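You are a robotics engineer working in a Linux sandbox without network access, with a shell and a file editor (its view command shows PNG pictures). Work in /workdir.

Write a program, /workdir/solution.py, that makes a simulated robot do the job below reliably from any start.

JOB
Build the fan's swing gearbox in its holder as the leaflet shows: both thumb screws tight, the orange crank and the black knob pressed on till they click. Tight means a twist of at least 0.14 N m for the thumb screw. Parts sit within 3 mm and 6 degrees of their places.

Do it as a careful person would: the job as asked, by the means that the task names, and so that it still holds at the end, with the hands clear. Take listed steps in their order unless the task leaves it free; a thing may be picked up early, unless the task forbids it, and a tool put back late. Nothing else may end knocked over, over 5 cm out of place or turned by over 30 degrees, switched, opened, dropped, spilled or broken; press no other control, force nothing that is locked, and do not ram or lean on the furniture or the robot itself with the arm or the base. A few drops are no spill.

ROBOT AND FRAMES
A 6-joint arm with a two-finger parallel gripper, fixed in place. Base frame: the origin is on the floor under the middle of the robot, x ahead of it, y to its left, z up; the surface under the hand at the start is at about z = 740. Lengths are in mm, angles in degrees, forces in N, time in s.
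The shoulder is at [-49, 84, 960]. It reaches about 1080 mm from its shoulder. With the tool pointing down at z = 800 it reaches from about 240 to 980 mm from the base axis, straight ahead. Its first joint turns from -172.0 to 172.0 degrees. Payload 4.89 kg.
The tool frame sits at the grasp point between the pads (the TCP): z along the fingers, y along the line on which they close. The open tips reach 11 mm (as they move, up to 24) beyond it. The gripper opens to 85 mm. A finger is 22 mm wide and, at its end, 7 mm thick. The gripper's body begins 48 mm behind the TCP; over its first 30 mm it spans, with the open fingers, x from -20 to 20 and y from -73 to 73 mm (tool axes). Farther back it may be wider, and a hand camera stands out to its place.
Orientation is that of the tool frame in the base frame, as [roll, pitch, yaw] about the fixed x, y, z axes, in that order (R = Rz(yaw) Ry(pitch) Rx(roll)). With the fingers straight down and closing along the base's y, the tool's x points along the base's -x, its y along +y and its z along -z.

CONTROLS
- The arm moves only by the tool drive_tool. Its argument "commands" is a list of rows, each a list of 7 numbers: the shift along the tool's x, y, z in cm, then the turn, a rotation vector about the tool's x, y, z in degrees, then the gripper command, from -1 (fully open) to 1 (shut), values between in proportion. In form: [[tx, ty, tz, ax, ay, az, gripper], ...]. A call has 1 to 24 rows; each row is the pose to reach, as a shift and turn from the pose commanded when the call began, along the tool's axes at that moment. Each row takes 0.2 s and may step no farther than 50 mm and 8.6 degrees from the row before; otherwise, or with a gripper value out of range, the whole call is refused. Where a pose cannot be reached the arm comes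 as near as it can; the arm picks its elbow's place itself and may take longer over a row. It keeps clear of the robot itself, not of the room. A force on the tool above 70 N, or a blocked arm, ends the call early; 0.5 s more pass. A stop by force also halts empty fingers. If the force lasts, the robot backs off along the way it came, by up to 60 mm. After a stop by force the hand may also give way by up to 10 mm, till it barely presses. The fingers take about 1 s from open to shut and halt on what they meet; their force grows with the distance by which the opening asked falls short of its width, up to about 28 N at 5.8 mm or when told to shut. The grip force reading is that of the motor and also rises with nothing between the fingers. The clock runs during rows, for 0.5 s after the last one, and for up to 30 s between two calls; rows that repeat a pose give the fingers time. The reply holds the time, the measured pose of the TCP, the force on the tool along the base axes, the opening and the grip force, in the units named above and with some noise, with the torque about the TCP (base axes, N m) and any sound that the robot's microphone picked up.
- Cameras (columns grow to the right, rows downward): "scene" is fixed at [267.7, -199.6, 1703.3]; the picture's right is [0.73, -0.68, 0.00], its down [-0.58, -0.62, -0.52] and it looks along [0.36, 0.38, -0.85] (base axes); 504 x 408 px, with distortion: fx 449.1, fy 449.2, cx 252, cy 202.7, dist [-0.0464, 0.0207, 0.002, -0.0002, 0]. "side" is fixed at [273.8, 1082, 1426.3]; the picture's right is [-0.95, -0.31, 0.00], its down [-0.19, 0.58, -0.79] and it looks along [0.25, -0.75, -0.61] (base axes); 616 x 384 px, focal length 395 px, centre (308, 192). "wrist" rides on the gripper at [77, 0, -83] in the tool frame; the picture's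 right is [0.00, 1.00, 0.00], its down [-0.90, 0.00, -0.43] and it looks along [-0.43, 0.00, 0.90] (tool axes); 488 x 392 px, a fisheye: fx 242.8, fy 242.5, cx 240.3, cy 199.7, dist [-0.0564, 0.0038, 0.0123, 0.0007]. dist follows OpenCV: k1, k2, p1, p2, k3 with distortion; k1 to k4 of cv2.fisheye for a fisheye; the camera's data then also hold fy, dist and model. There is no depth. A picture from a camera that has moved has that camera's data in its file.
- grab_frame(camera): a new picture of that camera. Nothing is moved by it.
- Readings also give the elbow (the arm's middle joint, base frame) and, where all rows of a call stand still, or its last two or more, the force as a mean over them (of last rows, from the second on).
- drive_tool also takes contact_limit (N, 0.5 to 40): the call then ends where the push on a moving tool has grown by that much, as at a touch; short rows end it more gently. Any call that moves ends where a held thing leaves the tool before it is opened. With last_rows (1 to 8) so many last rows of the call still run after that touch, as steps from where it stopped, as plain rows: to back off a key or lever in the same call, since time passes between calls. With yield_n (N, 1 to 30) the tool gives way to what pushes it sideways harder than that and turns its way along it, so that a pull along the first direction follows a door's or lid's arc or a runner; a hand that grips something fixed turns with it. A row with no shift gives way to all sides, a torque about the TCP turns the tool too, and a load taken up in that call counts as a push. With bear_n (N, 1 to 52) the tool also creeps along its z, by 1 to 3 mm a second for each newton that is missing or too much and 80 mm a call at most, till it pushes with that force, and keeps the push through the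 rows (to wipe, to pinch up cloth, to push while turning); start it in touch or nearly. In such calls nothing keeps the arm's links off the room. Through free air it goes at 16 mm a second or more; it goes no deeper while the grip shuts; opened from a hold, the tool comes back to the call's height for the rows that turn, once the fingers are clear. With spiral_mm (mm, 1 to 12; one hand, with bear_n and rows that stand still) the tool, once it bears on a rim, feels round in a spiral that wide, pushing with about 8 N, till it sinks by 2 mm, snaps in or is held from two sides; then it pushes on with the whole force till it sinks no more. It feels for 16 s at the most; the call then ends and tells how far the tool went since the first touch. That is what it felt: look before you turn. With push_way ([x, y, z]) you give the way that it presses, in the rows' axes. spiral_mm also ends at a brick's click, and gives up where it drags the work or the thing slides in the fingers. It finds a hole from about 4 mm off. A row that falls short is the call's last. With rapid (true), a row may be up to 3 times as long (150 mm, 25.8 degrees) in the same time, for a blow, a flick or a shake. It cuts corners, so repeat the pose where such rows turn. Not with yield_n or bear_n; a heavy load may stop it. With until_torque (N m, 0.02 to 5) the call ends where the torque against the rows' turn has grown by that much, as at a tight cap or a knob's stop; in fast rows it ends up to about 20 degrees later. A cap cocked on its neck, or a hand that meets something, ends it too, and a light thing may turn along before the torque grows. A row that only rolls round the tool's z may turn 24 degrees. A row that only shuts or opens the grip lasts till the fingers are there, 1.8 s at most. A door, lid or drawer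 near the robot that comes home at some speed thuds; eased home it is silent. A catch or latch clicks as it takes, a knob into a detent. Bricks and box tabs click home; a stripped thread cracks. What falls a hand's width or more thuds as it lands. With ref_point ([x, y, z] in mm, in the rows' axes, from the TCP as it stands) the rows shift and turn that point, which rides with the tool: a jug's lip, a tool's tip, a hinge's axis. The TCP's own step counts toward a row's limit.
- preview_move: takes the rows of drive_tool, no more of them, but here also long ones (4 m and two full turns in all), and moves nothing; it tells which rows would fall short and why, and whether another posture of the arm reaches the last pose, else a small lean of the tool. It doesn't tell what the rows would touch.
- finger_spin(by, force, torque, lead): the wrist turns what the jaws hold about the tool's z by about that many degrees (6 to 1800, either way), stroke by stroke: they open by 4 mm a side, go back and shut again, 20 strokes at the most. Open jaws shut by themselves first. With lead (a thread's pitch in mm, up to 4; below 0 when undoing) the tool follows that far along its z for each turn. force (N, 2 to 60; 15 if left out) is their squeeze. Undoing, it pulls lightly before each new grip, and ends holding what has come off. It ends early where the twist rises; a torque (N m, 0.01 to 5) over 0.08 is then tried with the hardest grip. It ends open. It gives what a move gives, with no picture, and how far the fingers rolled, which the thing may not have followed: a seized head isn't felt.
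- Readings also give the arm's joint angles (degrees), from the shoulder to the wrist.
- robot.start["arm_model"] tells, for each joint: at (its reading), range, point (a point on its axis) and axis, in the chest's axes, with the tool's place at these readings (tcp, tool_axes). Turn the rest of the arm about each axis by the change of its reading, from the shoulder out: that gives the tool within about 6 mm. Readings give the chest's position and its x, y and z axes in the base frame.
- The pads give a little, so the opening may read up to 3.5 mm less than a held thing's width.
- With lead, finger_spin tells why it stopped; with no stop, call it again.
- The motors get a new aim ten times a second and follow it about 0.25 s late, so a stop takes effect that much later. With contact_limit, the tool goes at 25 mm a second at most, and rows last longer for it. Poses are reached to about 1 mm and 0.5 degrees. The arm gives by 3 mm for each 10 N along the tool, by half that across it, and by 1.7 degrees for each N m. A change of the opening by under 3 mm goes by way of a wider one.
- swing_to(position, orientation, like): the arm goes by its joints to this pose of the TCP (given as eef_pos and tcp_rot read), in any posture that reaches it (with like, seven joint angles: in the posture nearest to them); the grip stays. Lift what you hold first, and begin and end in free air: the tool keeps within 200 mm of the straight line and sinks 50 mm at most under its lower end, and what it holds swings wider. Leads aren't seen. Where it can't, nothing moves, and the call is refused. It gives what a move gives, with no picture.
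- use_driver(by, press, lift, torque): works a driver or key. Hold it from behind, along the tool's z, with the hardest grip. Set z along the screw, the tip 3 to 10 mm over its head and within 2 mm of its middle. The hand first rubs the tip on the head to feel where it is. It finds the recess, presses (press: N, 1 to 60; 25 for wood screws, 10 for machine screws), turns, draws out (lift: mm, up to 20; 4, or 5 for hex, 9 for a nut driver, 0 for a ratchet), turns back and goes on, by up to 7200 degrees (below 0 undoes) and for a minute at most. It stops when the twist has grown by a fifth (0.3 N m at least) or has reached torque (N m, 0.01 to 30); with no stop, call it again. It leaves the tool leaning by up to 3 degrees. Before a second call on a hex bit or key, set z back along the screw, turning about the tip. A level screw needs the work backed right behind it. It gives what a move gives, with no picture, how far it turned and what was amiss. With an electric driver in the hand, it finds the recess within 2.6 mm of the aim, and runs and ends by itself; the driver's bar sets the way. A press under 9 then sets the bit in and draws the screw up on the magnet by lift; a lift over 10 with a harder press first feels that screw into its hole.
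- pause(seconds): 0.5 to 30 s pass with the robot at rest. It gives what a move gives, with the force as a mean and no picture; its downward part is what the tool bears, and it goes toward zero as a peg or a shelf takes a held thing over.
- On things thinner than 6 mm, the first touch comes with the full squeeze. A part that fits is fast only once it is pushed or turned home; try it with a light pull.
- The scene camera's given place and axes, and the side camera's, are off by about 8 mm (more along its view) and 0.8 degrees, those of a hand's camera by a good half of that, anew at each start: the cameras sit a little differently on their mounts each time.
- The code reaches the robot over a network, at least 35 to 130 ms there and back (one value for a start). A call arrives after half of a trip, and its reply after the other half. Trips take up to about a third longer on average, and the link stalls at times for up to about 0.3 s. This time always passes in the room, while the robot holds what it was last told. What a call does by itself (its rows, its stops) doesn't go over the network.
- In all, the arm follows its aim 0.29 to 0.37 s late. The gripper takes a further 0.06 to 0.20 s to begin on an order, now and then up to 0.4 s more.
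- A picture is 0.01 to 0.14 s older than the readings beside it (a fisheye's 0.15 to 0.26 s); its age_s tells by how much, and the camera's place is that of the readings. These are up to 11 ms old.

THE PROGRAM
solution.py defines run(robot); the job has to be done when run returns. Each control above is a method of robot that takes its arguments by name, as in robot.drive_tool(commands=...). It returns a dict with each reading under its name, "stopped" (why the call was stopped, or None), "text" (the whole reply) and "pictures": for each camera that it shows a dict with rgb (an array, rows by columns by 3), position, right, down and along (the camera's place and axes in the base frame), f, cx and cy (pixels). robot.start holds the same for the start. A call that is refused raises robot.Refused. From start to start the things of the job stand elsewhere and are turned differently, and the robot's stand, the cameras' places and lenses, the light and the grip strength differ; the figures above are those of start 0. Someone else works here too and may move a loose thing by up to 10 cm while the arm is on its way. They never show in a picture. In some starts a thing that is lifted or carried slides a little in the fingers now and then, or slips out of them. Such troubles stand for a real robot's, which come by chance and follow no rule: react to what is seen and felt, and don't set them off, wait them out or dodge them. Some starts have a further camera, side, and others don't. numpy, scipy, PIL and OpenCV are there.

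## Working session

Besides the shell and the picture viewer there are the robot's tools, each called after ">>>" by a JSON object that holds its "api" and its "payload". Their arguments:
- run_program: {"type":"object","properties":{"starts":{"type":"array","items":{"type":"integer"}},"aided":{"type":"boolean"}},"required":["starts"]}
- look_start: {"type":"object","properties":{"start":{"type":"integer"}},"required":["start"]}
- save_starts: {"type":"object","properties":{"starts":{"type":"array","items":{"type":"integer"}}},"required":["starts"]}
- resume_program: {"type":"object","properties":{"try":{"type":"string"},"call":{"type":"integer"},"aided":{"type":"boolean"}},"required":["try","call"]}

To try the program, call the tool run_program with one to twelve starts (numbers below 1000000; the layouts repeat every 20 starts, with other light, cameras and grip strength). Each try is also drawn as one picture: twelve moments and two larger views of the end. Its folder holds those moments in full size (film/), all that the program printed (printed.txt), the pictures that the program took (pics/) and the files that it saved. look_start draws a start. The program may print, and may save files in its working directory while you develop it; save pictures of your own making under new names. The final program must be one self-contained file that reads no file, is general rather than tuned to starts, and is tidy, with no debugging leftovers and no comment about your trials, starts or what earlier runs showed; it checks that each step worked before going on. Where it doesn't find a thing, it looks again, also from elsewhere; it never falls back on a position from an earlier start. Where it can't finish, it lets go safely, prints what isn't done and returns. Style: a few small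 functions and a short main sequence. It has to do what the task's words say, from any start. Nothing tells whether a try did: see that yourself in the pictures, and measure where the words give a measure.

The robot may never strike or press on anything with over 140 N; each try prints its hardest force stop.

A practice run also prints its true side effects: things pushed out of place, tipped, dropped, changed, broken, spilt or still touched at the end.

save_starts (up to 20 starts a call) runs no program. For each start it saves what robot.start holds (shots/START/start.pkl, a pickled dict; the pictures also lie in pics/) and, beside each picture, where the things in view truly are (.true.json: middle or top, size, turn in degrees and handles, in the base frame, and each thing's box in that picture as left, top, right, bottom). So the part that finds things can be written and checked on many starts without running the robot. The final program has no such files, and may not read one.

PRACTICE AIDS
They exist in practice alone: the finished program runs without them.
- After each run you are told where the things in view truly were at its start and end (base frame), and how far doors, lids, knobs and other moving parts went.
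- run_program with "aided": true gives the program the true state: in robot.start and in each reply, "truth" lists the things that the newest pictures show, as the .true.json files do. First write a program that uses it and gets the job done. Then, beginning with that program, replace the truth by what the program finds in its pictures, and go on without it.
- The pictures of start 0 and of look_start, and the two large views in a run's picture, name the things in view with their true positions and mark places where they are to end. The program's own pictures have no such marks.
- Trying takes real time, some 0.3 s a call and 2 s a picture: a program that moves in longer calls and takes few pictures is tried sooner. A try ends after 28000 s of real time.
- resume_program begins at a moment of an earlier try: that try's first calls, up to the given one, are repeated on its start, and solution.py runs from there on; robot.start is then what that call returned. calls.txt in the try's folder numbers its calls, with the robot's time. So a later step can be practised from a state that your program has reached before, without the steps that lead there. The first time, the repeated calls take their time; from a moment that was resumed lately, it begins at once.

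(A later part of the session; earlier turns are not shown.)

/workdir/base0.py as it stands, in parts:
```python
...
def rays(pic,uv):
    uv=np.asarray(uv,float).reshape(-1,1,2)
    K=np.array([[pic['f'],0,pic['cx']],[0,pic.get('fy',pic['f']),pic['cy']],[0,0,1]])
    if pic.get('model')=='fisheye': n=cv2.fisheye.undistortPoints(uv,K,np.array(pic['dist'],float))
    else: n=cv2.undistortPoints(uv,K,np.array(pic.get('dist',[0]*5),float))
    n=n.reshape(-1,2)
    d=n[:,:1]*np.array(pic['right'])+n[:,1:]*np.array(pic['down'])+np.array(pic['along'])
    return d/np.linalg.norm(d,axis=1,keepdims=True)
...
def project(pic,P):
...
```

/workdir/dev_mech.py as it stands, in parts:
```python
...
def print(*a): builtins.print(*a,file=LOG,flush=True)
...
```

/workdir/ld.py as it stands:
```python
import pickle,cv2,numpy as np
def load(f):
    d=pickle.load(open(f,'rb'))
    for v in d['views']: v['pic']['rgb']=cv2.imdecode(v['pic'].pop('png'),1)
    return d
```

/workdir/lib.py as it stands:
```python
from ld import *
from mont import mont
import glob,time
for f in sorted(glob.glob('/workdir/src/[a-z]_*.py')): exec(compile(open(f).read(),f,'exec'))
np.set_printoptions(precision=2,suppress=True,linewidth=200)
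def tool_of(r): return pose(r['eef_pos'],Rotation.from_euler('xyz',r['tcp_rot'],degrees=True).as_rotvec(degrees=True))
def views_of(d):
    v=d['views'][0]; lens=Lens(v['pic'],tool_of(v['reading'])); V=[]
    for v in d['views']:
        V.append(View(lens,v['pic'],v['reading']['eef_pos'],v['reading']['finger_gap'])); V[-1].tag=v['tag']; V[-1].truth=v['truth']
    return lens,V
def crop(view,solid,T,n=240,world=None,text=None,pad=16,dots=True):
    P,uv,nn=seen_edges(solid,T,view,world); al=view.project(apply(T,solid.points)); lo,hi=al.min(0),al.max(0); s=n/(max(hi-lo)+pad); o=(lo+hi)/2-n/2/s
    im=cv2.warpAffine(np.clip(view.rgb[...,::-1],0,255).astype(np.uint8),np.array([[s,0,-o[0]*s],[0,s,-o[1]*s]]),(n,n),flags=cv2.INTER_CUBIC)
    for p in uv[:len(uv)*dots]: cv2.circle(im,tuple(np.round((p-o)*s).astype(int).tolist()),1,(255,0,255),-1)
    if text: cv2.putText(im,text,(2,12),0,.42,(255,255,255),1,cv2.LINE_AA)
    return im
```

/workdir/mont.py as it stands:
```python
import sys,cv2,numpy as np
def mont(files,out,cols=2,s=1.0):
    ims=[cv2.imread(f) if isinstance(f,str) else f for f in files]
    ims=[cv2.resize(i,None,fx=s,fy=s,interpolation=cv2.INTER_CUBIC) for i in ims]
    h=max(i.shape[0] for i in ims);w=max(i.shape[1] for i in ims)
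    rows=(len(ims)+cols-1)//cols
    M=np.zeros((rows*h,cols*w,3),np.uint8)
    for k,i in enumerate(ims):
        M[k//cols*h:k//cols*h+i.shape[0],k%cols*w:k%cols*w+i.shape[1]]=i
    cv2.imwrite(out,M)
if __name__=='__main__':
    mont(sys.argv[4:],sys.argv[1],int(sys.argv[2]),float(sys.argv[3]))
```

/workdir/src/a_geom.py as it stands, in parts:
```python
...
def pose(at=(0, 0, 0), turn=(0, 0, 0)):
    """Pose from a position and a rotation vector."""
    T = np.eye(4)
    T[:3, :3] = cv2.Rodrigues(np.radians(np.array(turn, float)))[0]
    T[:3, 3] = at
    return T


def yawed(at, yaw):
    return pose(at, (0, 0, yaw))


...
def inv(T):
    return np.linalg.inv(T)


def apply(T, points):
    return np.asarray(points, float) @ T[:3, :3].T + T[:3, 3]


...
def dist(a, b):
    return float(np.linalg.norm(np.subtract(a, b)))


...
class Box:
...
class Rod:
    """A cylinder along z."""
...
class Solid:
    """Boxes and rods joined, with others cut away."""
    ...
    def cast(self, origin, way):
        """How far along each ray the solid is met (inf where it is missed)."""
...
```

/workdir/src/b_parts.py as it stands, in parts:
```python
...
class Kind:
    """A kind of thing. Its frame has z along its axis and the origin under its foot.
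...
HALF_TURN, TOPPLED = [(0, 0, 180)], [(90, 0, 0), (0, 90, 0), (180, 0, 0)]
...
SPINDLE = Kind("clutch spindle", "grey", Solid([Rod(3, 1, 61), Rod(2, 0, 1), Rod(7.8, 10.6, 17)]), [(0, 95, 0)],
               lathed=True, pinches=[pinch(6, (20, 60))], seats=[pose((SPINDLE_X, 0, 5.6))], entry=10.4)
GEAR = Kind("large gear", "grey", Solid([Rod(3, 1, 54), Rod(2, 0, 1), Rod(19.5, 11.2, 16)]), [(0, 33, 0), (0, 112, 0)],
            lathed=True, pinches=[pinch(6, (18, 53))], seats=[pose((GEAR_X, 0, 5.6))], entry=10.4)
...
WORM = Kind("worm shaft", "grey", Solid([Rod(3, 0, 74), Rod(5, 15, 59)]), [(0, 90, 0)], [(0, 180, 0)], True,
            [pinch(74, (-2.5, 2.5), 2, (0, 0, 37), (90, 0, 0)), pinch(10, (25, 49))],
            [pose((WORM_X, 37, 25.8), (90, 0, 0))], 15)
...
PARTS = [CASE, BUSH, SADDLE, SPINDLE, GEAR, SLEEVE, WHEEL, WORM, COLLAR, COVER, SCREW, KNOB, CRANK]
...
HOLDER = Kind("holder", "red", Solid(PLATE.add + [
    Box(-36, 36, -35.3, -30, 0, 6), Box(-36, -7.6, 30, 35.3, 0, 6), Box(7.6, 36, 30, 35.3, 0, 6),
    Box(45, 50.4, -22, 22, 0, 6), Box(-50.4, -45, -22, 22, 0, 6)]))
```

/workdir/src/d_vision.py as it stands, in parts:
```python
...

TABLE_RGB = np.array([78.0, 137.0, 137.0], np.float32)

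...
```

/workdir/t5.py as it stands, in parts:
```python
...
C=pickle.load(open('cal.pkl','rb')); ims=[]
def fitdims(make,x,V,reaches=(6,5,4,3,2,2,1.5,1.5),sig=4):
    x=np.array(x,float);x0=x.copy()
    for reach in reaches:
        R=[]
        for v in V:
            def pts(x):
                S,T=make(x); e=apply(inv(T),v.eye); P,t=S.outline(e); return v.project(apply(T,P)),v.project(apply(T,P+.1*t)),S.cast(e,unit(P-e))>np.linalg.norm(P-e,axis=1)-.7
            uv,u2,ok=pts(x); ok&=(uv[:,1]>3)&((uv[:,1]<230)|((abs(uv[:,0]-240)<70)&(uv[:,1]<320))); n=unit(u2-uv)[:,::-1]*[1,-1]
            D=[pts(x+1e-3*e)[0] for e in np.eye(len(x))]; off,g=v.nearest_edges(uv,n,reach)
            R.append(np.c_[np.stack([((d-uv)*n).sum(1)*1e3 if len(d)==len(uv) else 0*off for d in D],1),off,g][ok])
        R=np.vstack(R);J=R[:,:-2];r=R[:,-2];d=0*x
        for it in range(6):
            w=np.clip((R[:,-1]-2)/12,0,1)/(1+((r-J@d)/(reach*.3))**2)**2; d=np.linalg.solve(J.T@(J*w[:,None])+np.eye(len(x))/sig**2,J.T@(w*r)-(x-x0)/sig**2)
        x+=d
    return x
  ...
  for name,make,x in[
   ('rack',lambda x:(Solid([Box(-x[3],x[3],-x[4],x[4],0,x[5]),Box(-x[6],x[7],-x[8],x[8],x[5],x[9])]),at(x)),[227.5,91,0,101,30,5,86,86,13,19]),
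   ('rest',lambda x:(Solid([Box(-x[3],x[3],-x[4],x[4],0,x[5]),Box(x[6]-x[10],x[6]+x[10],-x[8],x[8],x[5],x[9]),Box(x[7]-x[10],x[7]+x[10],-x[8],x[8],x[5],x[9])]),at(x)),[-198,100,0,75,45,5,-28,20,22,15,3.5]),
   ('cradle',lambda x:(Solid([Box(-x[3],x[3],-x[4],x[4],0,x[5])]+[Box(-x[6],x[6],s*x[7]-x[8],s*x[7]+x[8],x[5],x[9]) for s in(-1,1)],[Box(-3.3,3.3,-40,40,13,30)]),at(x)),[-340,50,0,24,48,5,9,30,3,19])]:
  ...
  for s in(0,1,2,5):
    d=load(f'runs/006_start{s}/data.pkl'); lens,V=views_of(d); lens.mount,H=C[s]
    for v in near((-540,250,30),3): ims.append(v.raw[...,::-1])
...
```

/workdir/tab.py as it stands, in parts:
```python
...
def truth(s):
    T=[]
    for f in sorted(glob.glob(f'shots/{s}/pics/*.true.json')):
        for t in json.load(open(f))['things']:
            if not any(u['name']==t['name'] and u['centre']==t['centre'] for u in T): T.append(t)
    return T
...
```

View /workdir/v/a.png

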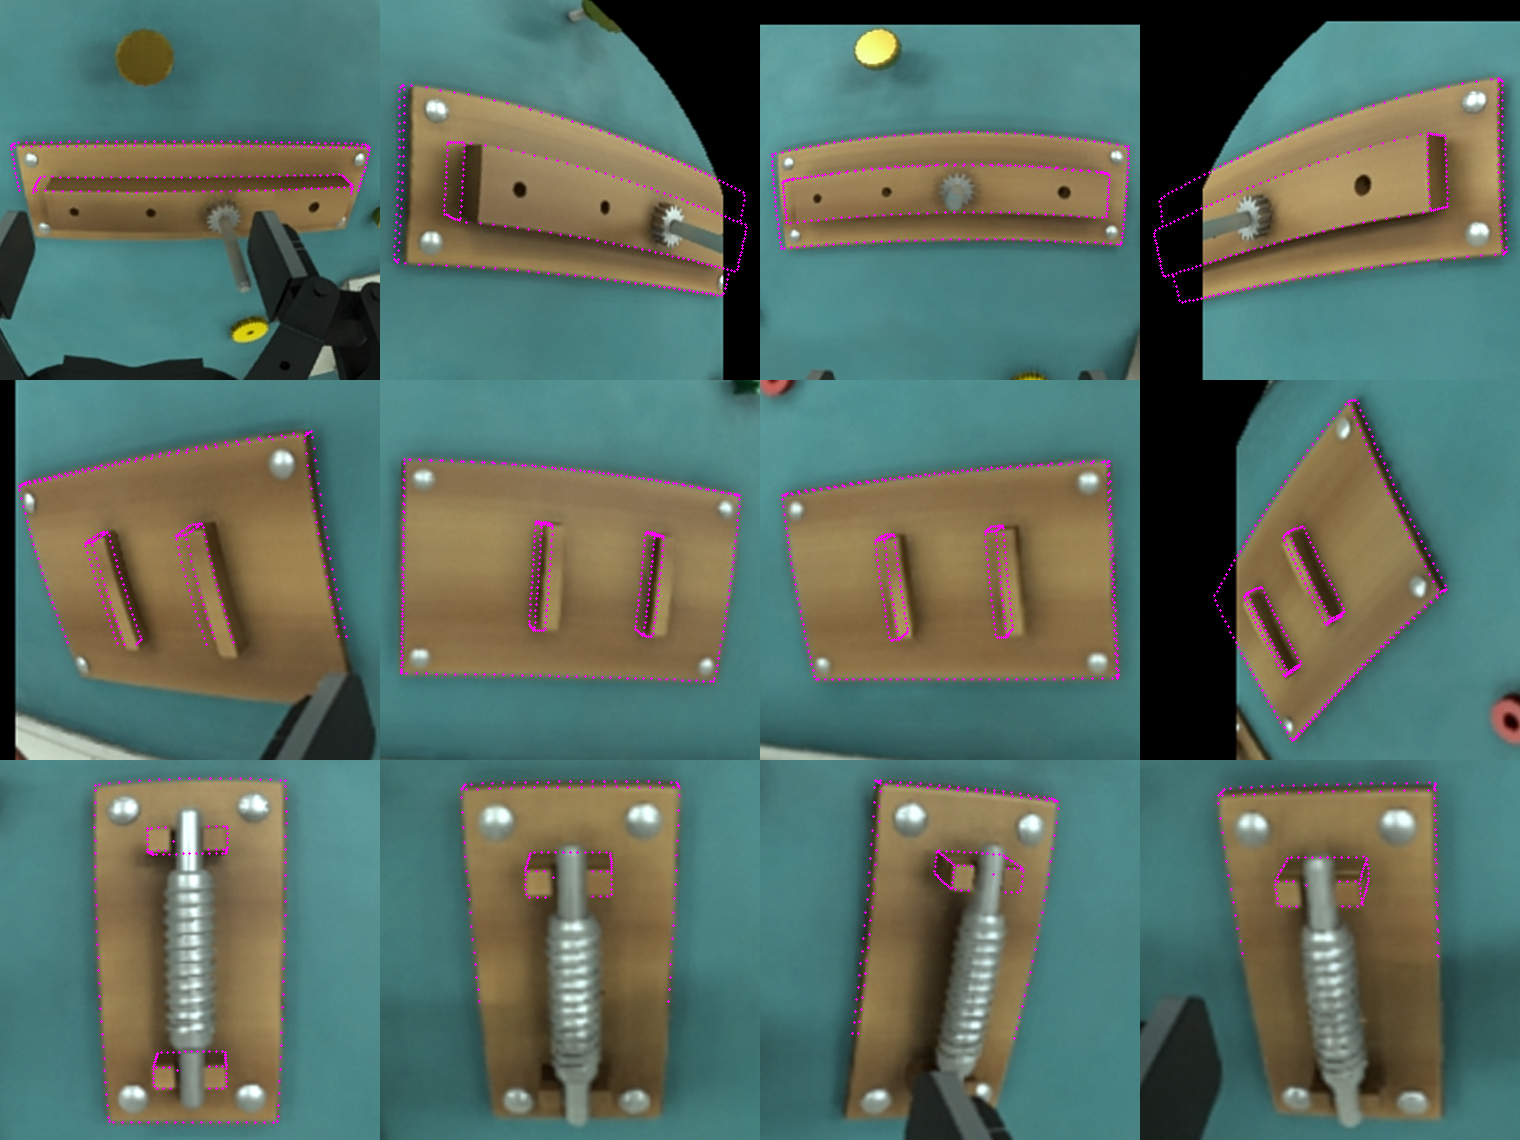

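View /workdir/v/b.png

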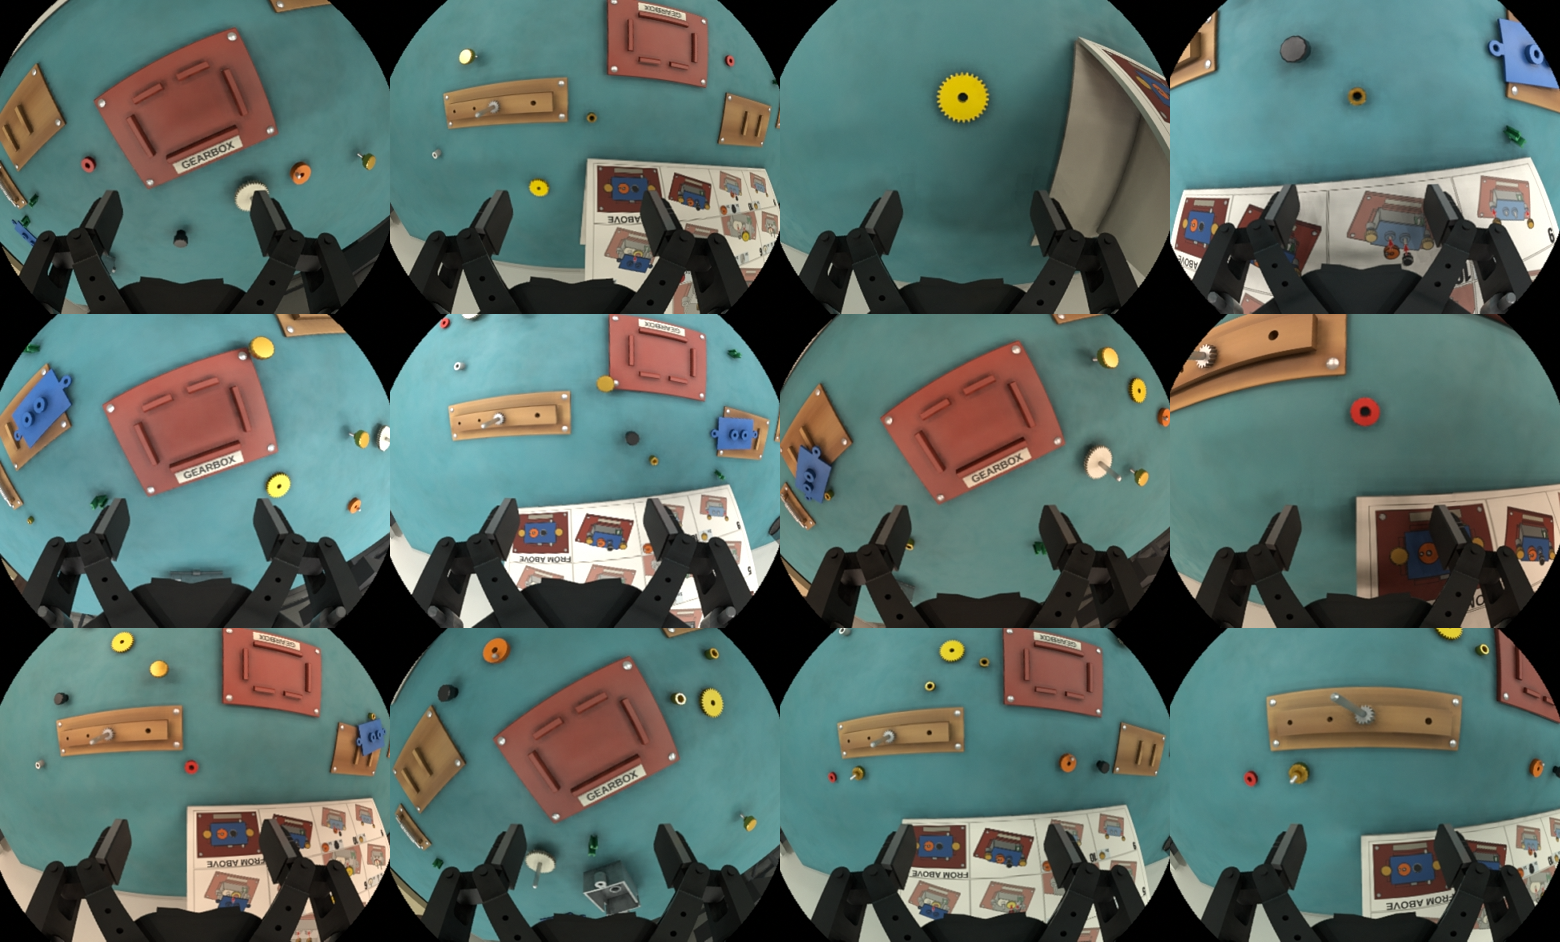

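```bash
cd /workdir && sed -i 's/\[227.5,91,0,101,30,5,86,86,13,19\]/[225,89.6,0,99.5,29.3,5,82,82,12,19.7]/; s/\[-198,100,0,75,45,5,-28,20,22,15,3.5\]/[-200,100,0,74.4,44.6,5,-32,16,22,17,3.5]/; s/reaches=(6,5,4,3,2,2,1.5,1.5)/reaches=(3,3,2,2,1.5,1.5)/' t5.py && python3 t5.py && cat base0.py | head -30 && cat > t6.py <<'E'
from lib import *
import base0,tab
ims=[]
for s in range(20):
    st=pickle.load(open(f'shots/{s}/start.pkl','rb')); T=tab.truth(s); sp=[t for t in T if 'spindle' in t['name']][0]
    H=yawed([*sp['centre'][:2],750],sp['yaw'])@pose((-220.2,-90.1,0))
    X,Y=np.meshgrid(np.arange(-900,600,5.),np.arange(650,-500,-5.)); P=apply(H,np.dstack([X,Y,0*X-10]))
    p=st['pictures']['scene']; uv=base0.project(p,P.reshape(-1,3)).reshape(*X.shape,2)
    im=cv2.remap(p['rgb'][...,::-1].copy(),np.float32(uv),None,cv2.INTER_LINEAR); cv2.rectangle(im,((900-470)//5,(650-225)//5),((900+380)//5,(650+285)//5),(255,0,255)); ims.append(im)
mont(ims,'v/a.png',5)
E
python3 t6.py
```

```text
rack [225.05  89.58  -0.03  99.7   29.42   5.18  82.09  82.23  11.93  19.62]
rest [-200.17  100.34   -0.1    74.33   44.59    5.25  -32.24   15.35   22.05   19.12    3.88]
cradle [-339.9    49.75   -0.15   23.63   46.79    5.5     8.88   29.04    2.83   17.6 ]
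import numpy as np, cv2, pickle, time
from scipy.spatial.transform import Rotation as Rot

def unit(v):
    v=np.asarray(v,float); return v/np.linalg.norm(v)
def rays(pic,uv):
    uv=np.asarray(uv,float).reshape(-1,1,2)
    K=np.array([[pic['f'],0,pic['cx']],[0,pic.get('fy',pic['f']),pic['cy']],[0,0,1]])
    if pic.get('model')=='fisheye': n=cv2.fisheye.undistortPoints(uv,K,np.array(pic['dist'],float))
    else: n=cv2.undistortPoints(uv,K,np.array(pic.get('dist',[0]*5),float))
    n=n.reshape(-1,2)
    d=n[:,:1]*np.array(pic['right'])+n[:,1:]*np.array(pic['down'])+np.array(pic['along'])
    return d/np.linalg.norm(d,axis=1,keepdims=True)
def on_plane(pic,uv,z):
    d=rays(pic,uv); p=np.array(pic['position'])
    return p+d*((z-p[2])/d[:,2:])
def project(pic,P):
    P=np.asarray(P,float)
    c=(P-np.array(pic['position']))@np.array([pic['right'],pic['down'],pic['along']]).T
    k=pic.get('dist',[0]*5)
    if pic.get('model')=='fisheye':
        r=np.hypot(c[...,0],c[...,1])+1e-9; t=np.arctan2(r,c[...,2]); t2=t*t
        s=t*(1+t2*(k[0]+t2*(k[1]+t2*(k[2]+t2*k[3]))))/r
        x,y=c[...,0]*s,c[...,1]*s
    else:
        a,b=c[...,0]/c[...,2],c[...,1]/c[...,2]; r2=a*a+b*b; s=1+r2*(k[0]+r2*(k[1]+r2*k[4]))
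        x=a*s+2*k[2]*a*b+k[3]*(r2+2*a*a); y=b*s+k[2]*(r2+2*b*b)+2*k[3]*a*b
    return np.stack([pic['f']*x+pic['cx'],pic.get('fy',pic['f'])*y+pic['cy']],-1)
def down(yaw,pitch=0):
    "fingers down; yaw 0: camera on the -x side, looking toward +x. pitch>0 tips fingers forward"
```

View /workdir/v/a.png

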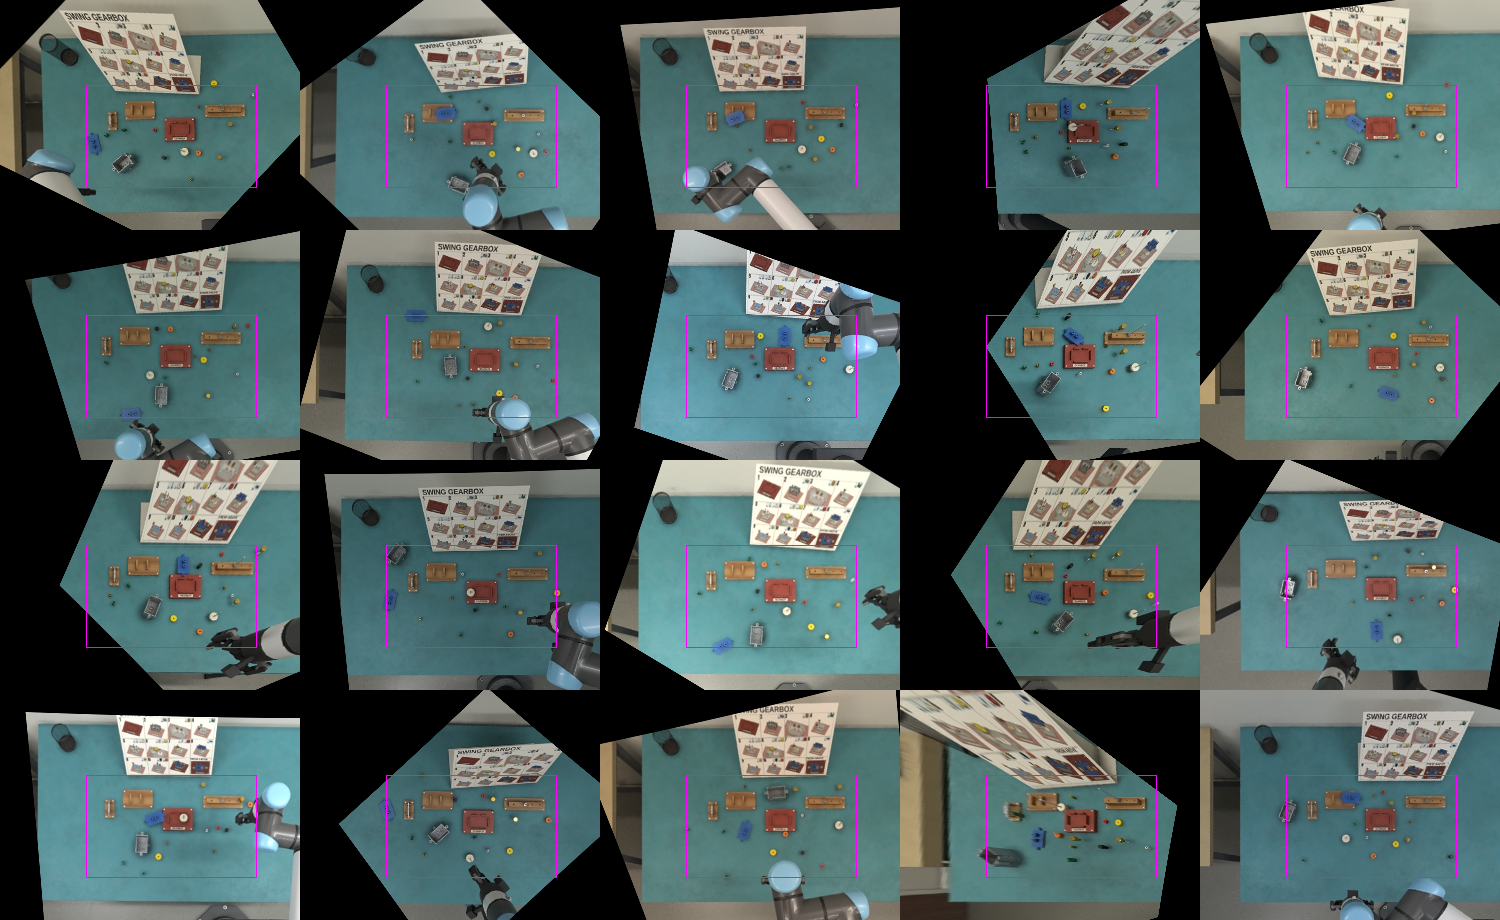

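```bash
cd /workdir && cat >> src/b_parts.py <<'E'
RESTS = [
    Kind("rack", "wood", Solid([Box(-99.7, 99.7, -29.5, 29.5, 0, 5), Box(-82, 82, -12, 12, 5, 19.5)],
                               [Rod(4, 5, 19.5, -5)]), twins=HALF_TURN),
    Kind("cover rest", "wood", Solid([Box(-74.5, 74.5, -44.7, 44.7, 0, 5)]
                                     + [Box(x - 4, x + 4, -22, 22, 5, 19) for x in (-32.2, 15.4)])),
    Kind("cradle", "wood", Solid([Box(-23.7, 23.7, -46.8, 46.8, 0, 5)] + [Box(-9, 9, y - 3, y + 3, 5, 17.6) for y in (-29, 29)],
                                 [Box(-3.5, 3.5, -40, 40, 13, 17.6)]), twins=HALF_TURN)]
LEAFLET = Kind("leaflet", "grey", Solid([Box(-215, 215, 0, 130, 0, 312)]))
LEAFLET_LEAN = 28
E
cat >> lib.py <<'E'
KIND={k.name:k for k in PARTS}
def true_pose(t):
    k=KIND[t['name']]; T=yawed(t['centre'],t['yaw'])
    if k is WORM: T=T@pose(turn=(90,0,0))
    elif t['tilt']>170: T=T@pose(turn=(0,180,0))
    return T@pose(-k.solid.middle-[0,0,.5*(k in(GEAR,SPINDLE))])
E
cat > t7.py <<'E'
from lib import *
from collections import defaultdict
C=pickle.load(open('cal.pkl','rb')); S=defaultdict(list)
for s in(0,1,2,5):
    d=load(f'runs/006_start{s}/data.pkl'); lens,V=views_of(d); lens.mount,H=C[s]
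    for v in V:
        hsv=cv2.cvtColor(cv2.GaussianBlur(v.rgb,(0,0),.6),cv2.COLOR_RGB2HSV)
        items=[(KIND[t['name']],true_pose(t)) for t in v.truth if t['name'] in KIND]+[(HOLDER,H),(RESTS[0],H@pose((225,89.6,-10)))]
        for k,T in items:
            c=apply(T,k.solid.middle); u=v.project(c)
            if not(30<u[1]<210 and 60<u[0]<420) or dist(c,v.eye)>330: continue
            r=int(k.solid.radius/dist(c,v.eye)*260)+3; sl=np.s_[max(0,int(u[1])-r):min(225,int(u[1])+r),max(0,int(u[0])-r):int(u[0])+r]
            M=inv(T)@v.camera; rays=lens.rays[sl]; m=np.isfinite(k.solid.cast(M[:3,3],rays.reshape(-1,3)@M[:3,:3].T)).reshape(rays.shape[:2]); m=ndimage.binary_erosion(m)
            p=hsv[sl][m]
            if len(p): S[k.name].append(p[np.random.randint(len(p),size=60)])
        p=hsv[20:220:12,90:400:12].reshape(-1,3); S['table'].append(p[(abs(p[:,0]-180)<30)&(p[:,1]>.15)])
ims=[]
for n,l in S.items():
    p=np.vstack(l); h=(p[:,0]+40)%360-40; q=(3,15,50,85,97)
    print(n.ljust(15),len(l),np.percentile(h,q).round(),np.percentile(p[:,1],q),np.percentile(p[:,2],q).round())
    im=np.full((260,260,3),255,np.uint8); cv2.circle(im,(130,130),125,(200,200,200));cv2.circle(im,(130,130),62,(200,200,200));cv2.circle(im,(130,130),25,(200,200,200))
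    col=np.clip(cv2.cvtColor(p[None],cv2.COLOR_HSV2BGR)[0],0,230)
    for a,c in zip(p,col): im[int(130-125*a[1]*np.sin(np.radians(a[0]))),int(130+125*a[1]*np.cos(np.radians(a[0])))]=c*.7
    cv2.putText(im,n,(2,12),0,.45,(0,0,0)); ims.append(im)
mont(ims,'v/a.png',6)
E
python3 t7.py
```

```text
table           195 [178. 179. 180. 181. 182.] [0.38 0.4  0.43 0.45 0.46] [ 98. 121. 136. 147. 155.]
gear case       14 [157. 164. 169. 175. 180.] [0.1  0.11 0.13 0.15 0.35] [ 53.  67.  98. 168. 205.]
gearbox cover   15 [210. 212. 213. 214. 214.] [0.44 0.49 0.59 0.64 0.68] [102. 139. 160. 174. 186.]
brass bush      51 [ 43.  48.  59.  96. 142.] [0.24 0.38 0.56 0.73 0.94] [ 48.  59.  97. 148. 201.]
large gear      33 [ 84.  91. 100. 136. 168.] [0.11 0.12 0.13 0.14 0.22] [111. 158. 206. 231. 245.]
pull knob       28 [129. 143. 158. 177. 182.] [0.07 0.09 0.13 0.38 0.53] [ 23.  38.  52.  88. 142.]
swing crank     32 [27. 29. 30. 33. 42.] [0.24 0.56 0.74 0.82 0.87] [ 76. 115. 186. 213. 224.]
thumb screw     49 [ 45.  48.  53.  92. 163.] [0.12 0.34 0.61 0.7  0.75] [ 71.  91. 143. 213. 259.]
clutch spindle  17 [ 38.  43.  78. 139. 154.] [0.07 0.08 0.12 0.29 0.46] [ 89. 101. 118. 146. 188.]
gear sleeve     13 [104. 136. 153. 167. 174.] [0.07 0.09 0.12 0.17 0.27] [ 91. 121. 170. 220. 235.]
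rack            21 [ 35.  36.  39.  42. 117.] [0.1  0.39 0.44 0.49 0.53] [ 84. 109. 137. 157. 170.]
holder          46 [ 10.  11.  12.  13. 101.] [0.1  0.37 0.46 0.55 0.62] [ 76. 108. 130. 147. 183.]
worm saddle     46 [140. 142. 146. 154. 165.] [0.44 0.53 0.64 0.75 0.84] [ 40.  55.  79. 121. 145.]
clutch collar   22 [2. 4. 4. 5. 7.] [0.2  0.51 0.65 0.73 0.82] [ 55.  83. 155. 180. 190.]
worm shaft      11 [ 64. 102. 138. 154. 164.] [0.07 0.08 0.1  0.11 0.17] [ 86. 117. 150. 182. 215.]
worm wheel      29 [56. 57. 60. 68. 78.] [0.47 0.61 0.81 0.96 1.  ] [ 71. 143. 205. 227. 241.]
```

View /workdir/v/a.png

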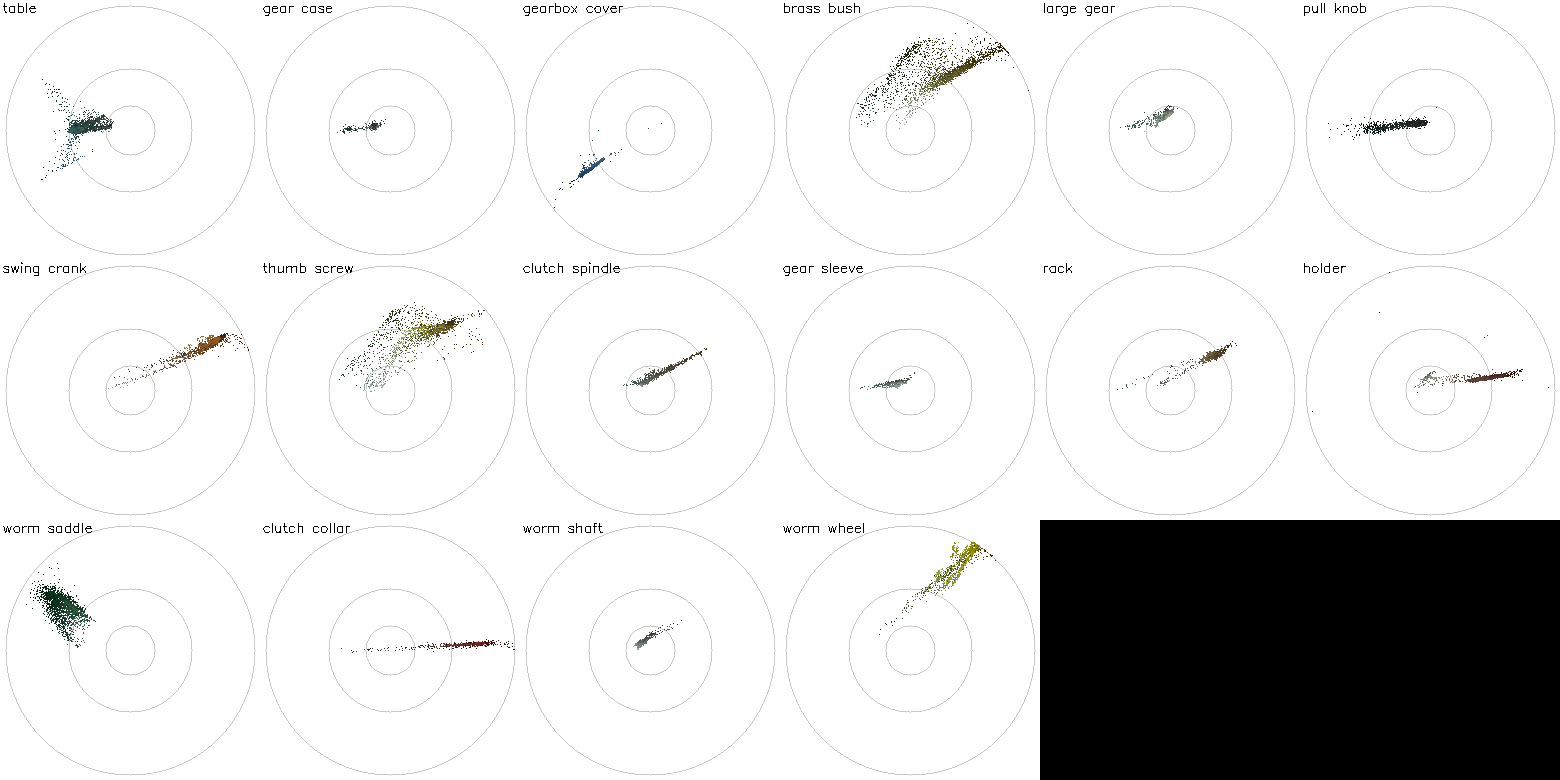

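```bash
cd /workdir && sed -i 's/\[78.0, 137.0, 137.0\]/[86.0, 134.0, 139.0]/' src/d_vision.py && python3 t7.py
```

```text
table           195 [183. 184. 186. 187. 188.] [0.33 0.35 0.37 0.4  0.41] [100. 122. 138. 149. 157.]
gear case       14 [ 19. 183. 204. 241. 283.] [0.01 0.01 0.03 0.07 0.28] [ 53.  70.  98. 161. 208.]
gearbox cover   15 [215. 217. 218. 219. 221.] [0.4  0.45 0.56 0.62 0.66] [ 89. 139. 162. 177. 191.]
brass bush      51 [ 37.  40.  45.  81. 140.] [0.2  0.35 0.59 0.75 0.95] [ 49.  61. 106. 162. 209.]
large gear      33 [ 36.  38.  45.  79. 187.] [0.01 0.07 0.12 0.15 0.17] [108. 154. 209. 233. 250.]
pull knob       28 [  2.  21. 133. 185. 191.] [0.01 0.02 0.06 0.34 0.48] [ 21.  36.  51.  86. 143.]
swing crank     32 [21. 24. 25. 27. 29.] [0.32 0.6  0.75 0.83 0.88] [ 83. 125. 205. 234. 247.]
thumb screw     49 [ 34.  40.  43.  69. 171.] [0.06 0.32 0.64 0.72 0.77] [ 71.  95. 159. 229. 260.]
clutch spindle  17 [ 12.  22.  28.  36. 121.] [0.03 0.06 0.15 0.35 0.52] [ 97. 108. 127. 151. 187.]
gear sleeve     13 [ -3.  23.  64. 180. 200.] [0.01 0.02 0.04 0.08 0.18] [ 89. 119. 173. 222. 237.]
rack            21 [26. 27. 29. 31. 35.] [0.14 0.44 0.49 0.53 0.57] [ 92. 116. 149. 172. 186.]
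holder          46 [ 6.  7.  8.  9. 35.] [0.12 0.42 0.51 0.59 0.66] [ 81. 119. 143. 161. 191.]
worm saddle     46 [138. 141. 146. 156. 170.] [0.37 0.47 0.6  0.72 0.82] [ 38.  54.  77. 117. 141.]
clutch collar   22 [-1.  2.  2.  3.  4.] [0.15 0.54 0.68 0.75 0.84] [ 60.  95. 172. 198. 209.]
worm shaft      11 [ -3.  20.  32.  52. 181.] [0.01 0.02 0.05 0.12 0.23] [ 92. 118. 151. 185. 212.]
worm wheel      29 [47. 50. 51. 58. 62.] [0.47 0.62 0.82 0.97 1.  ] [ 76. 159. 221. 247. 257.]
```

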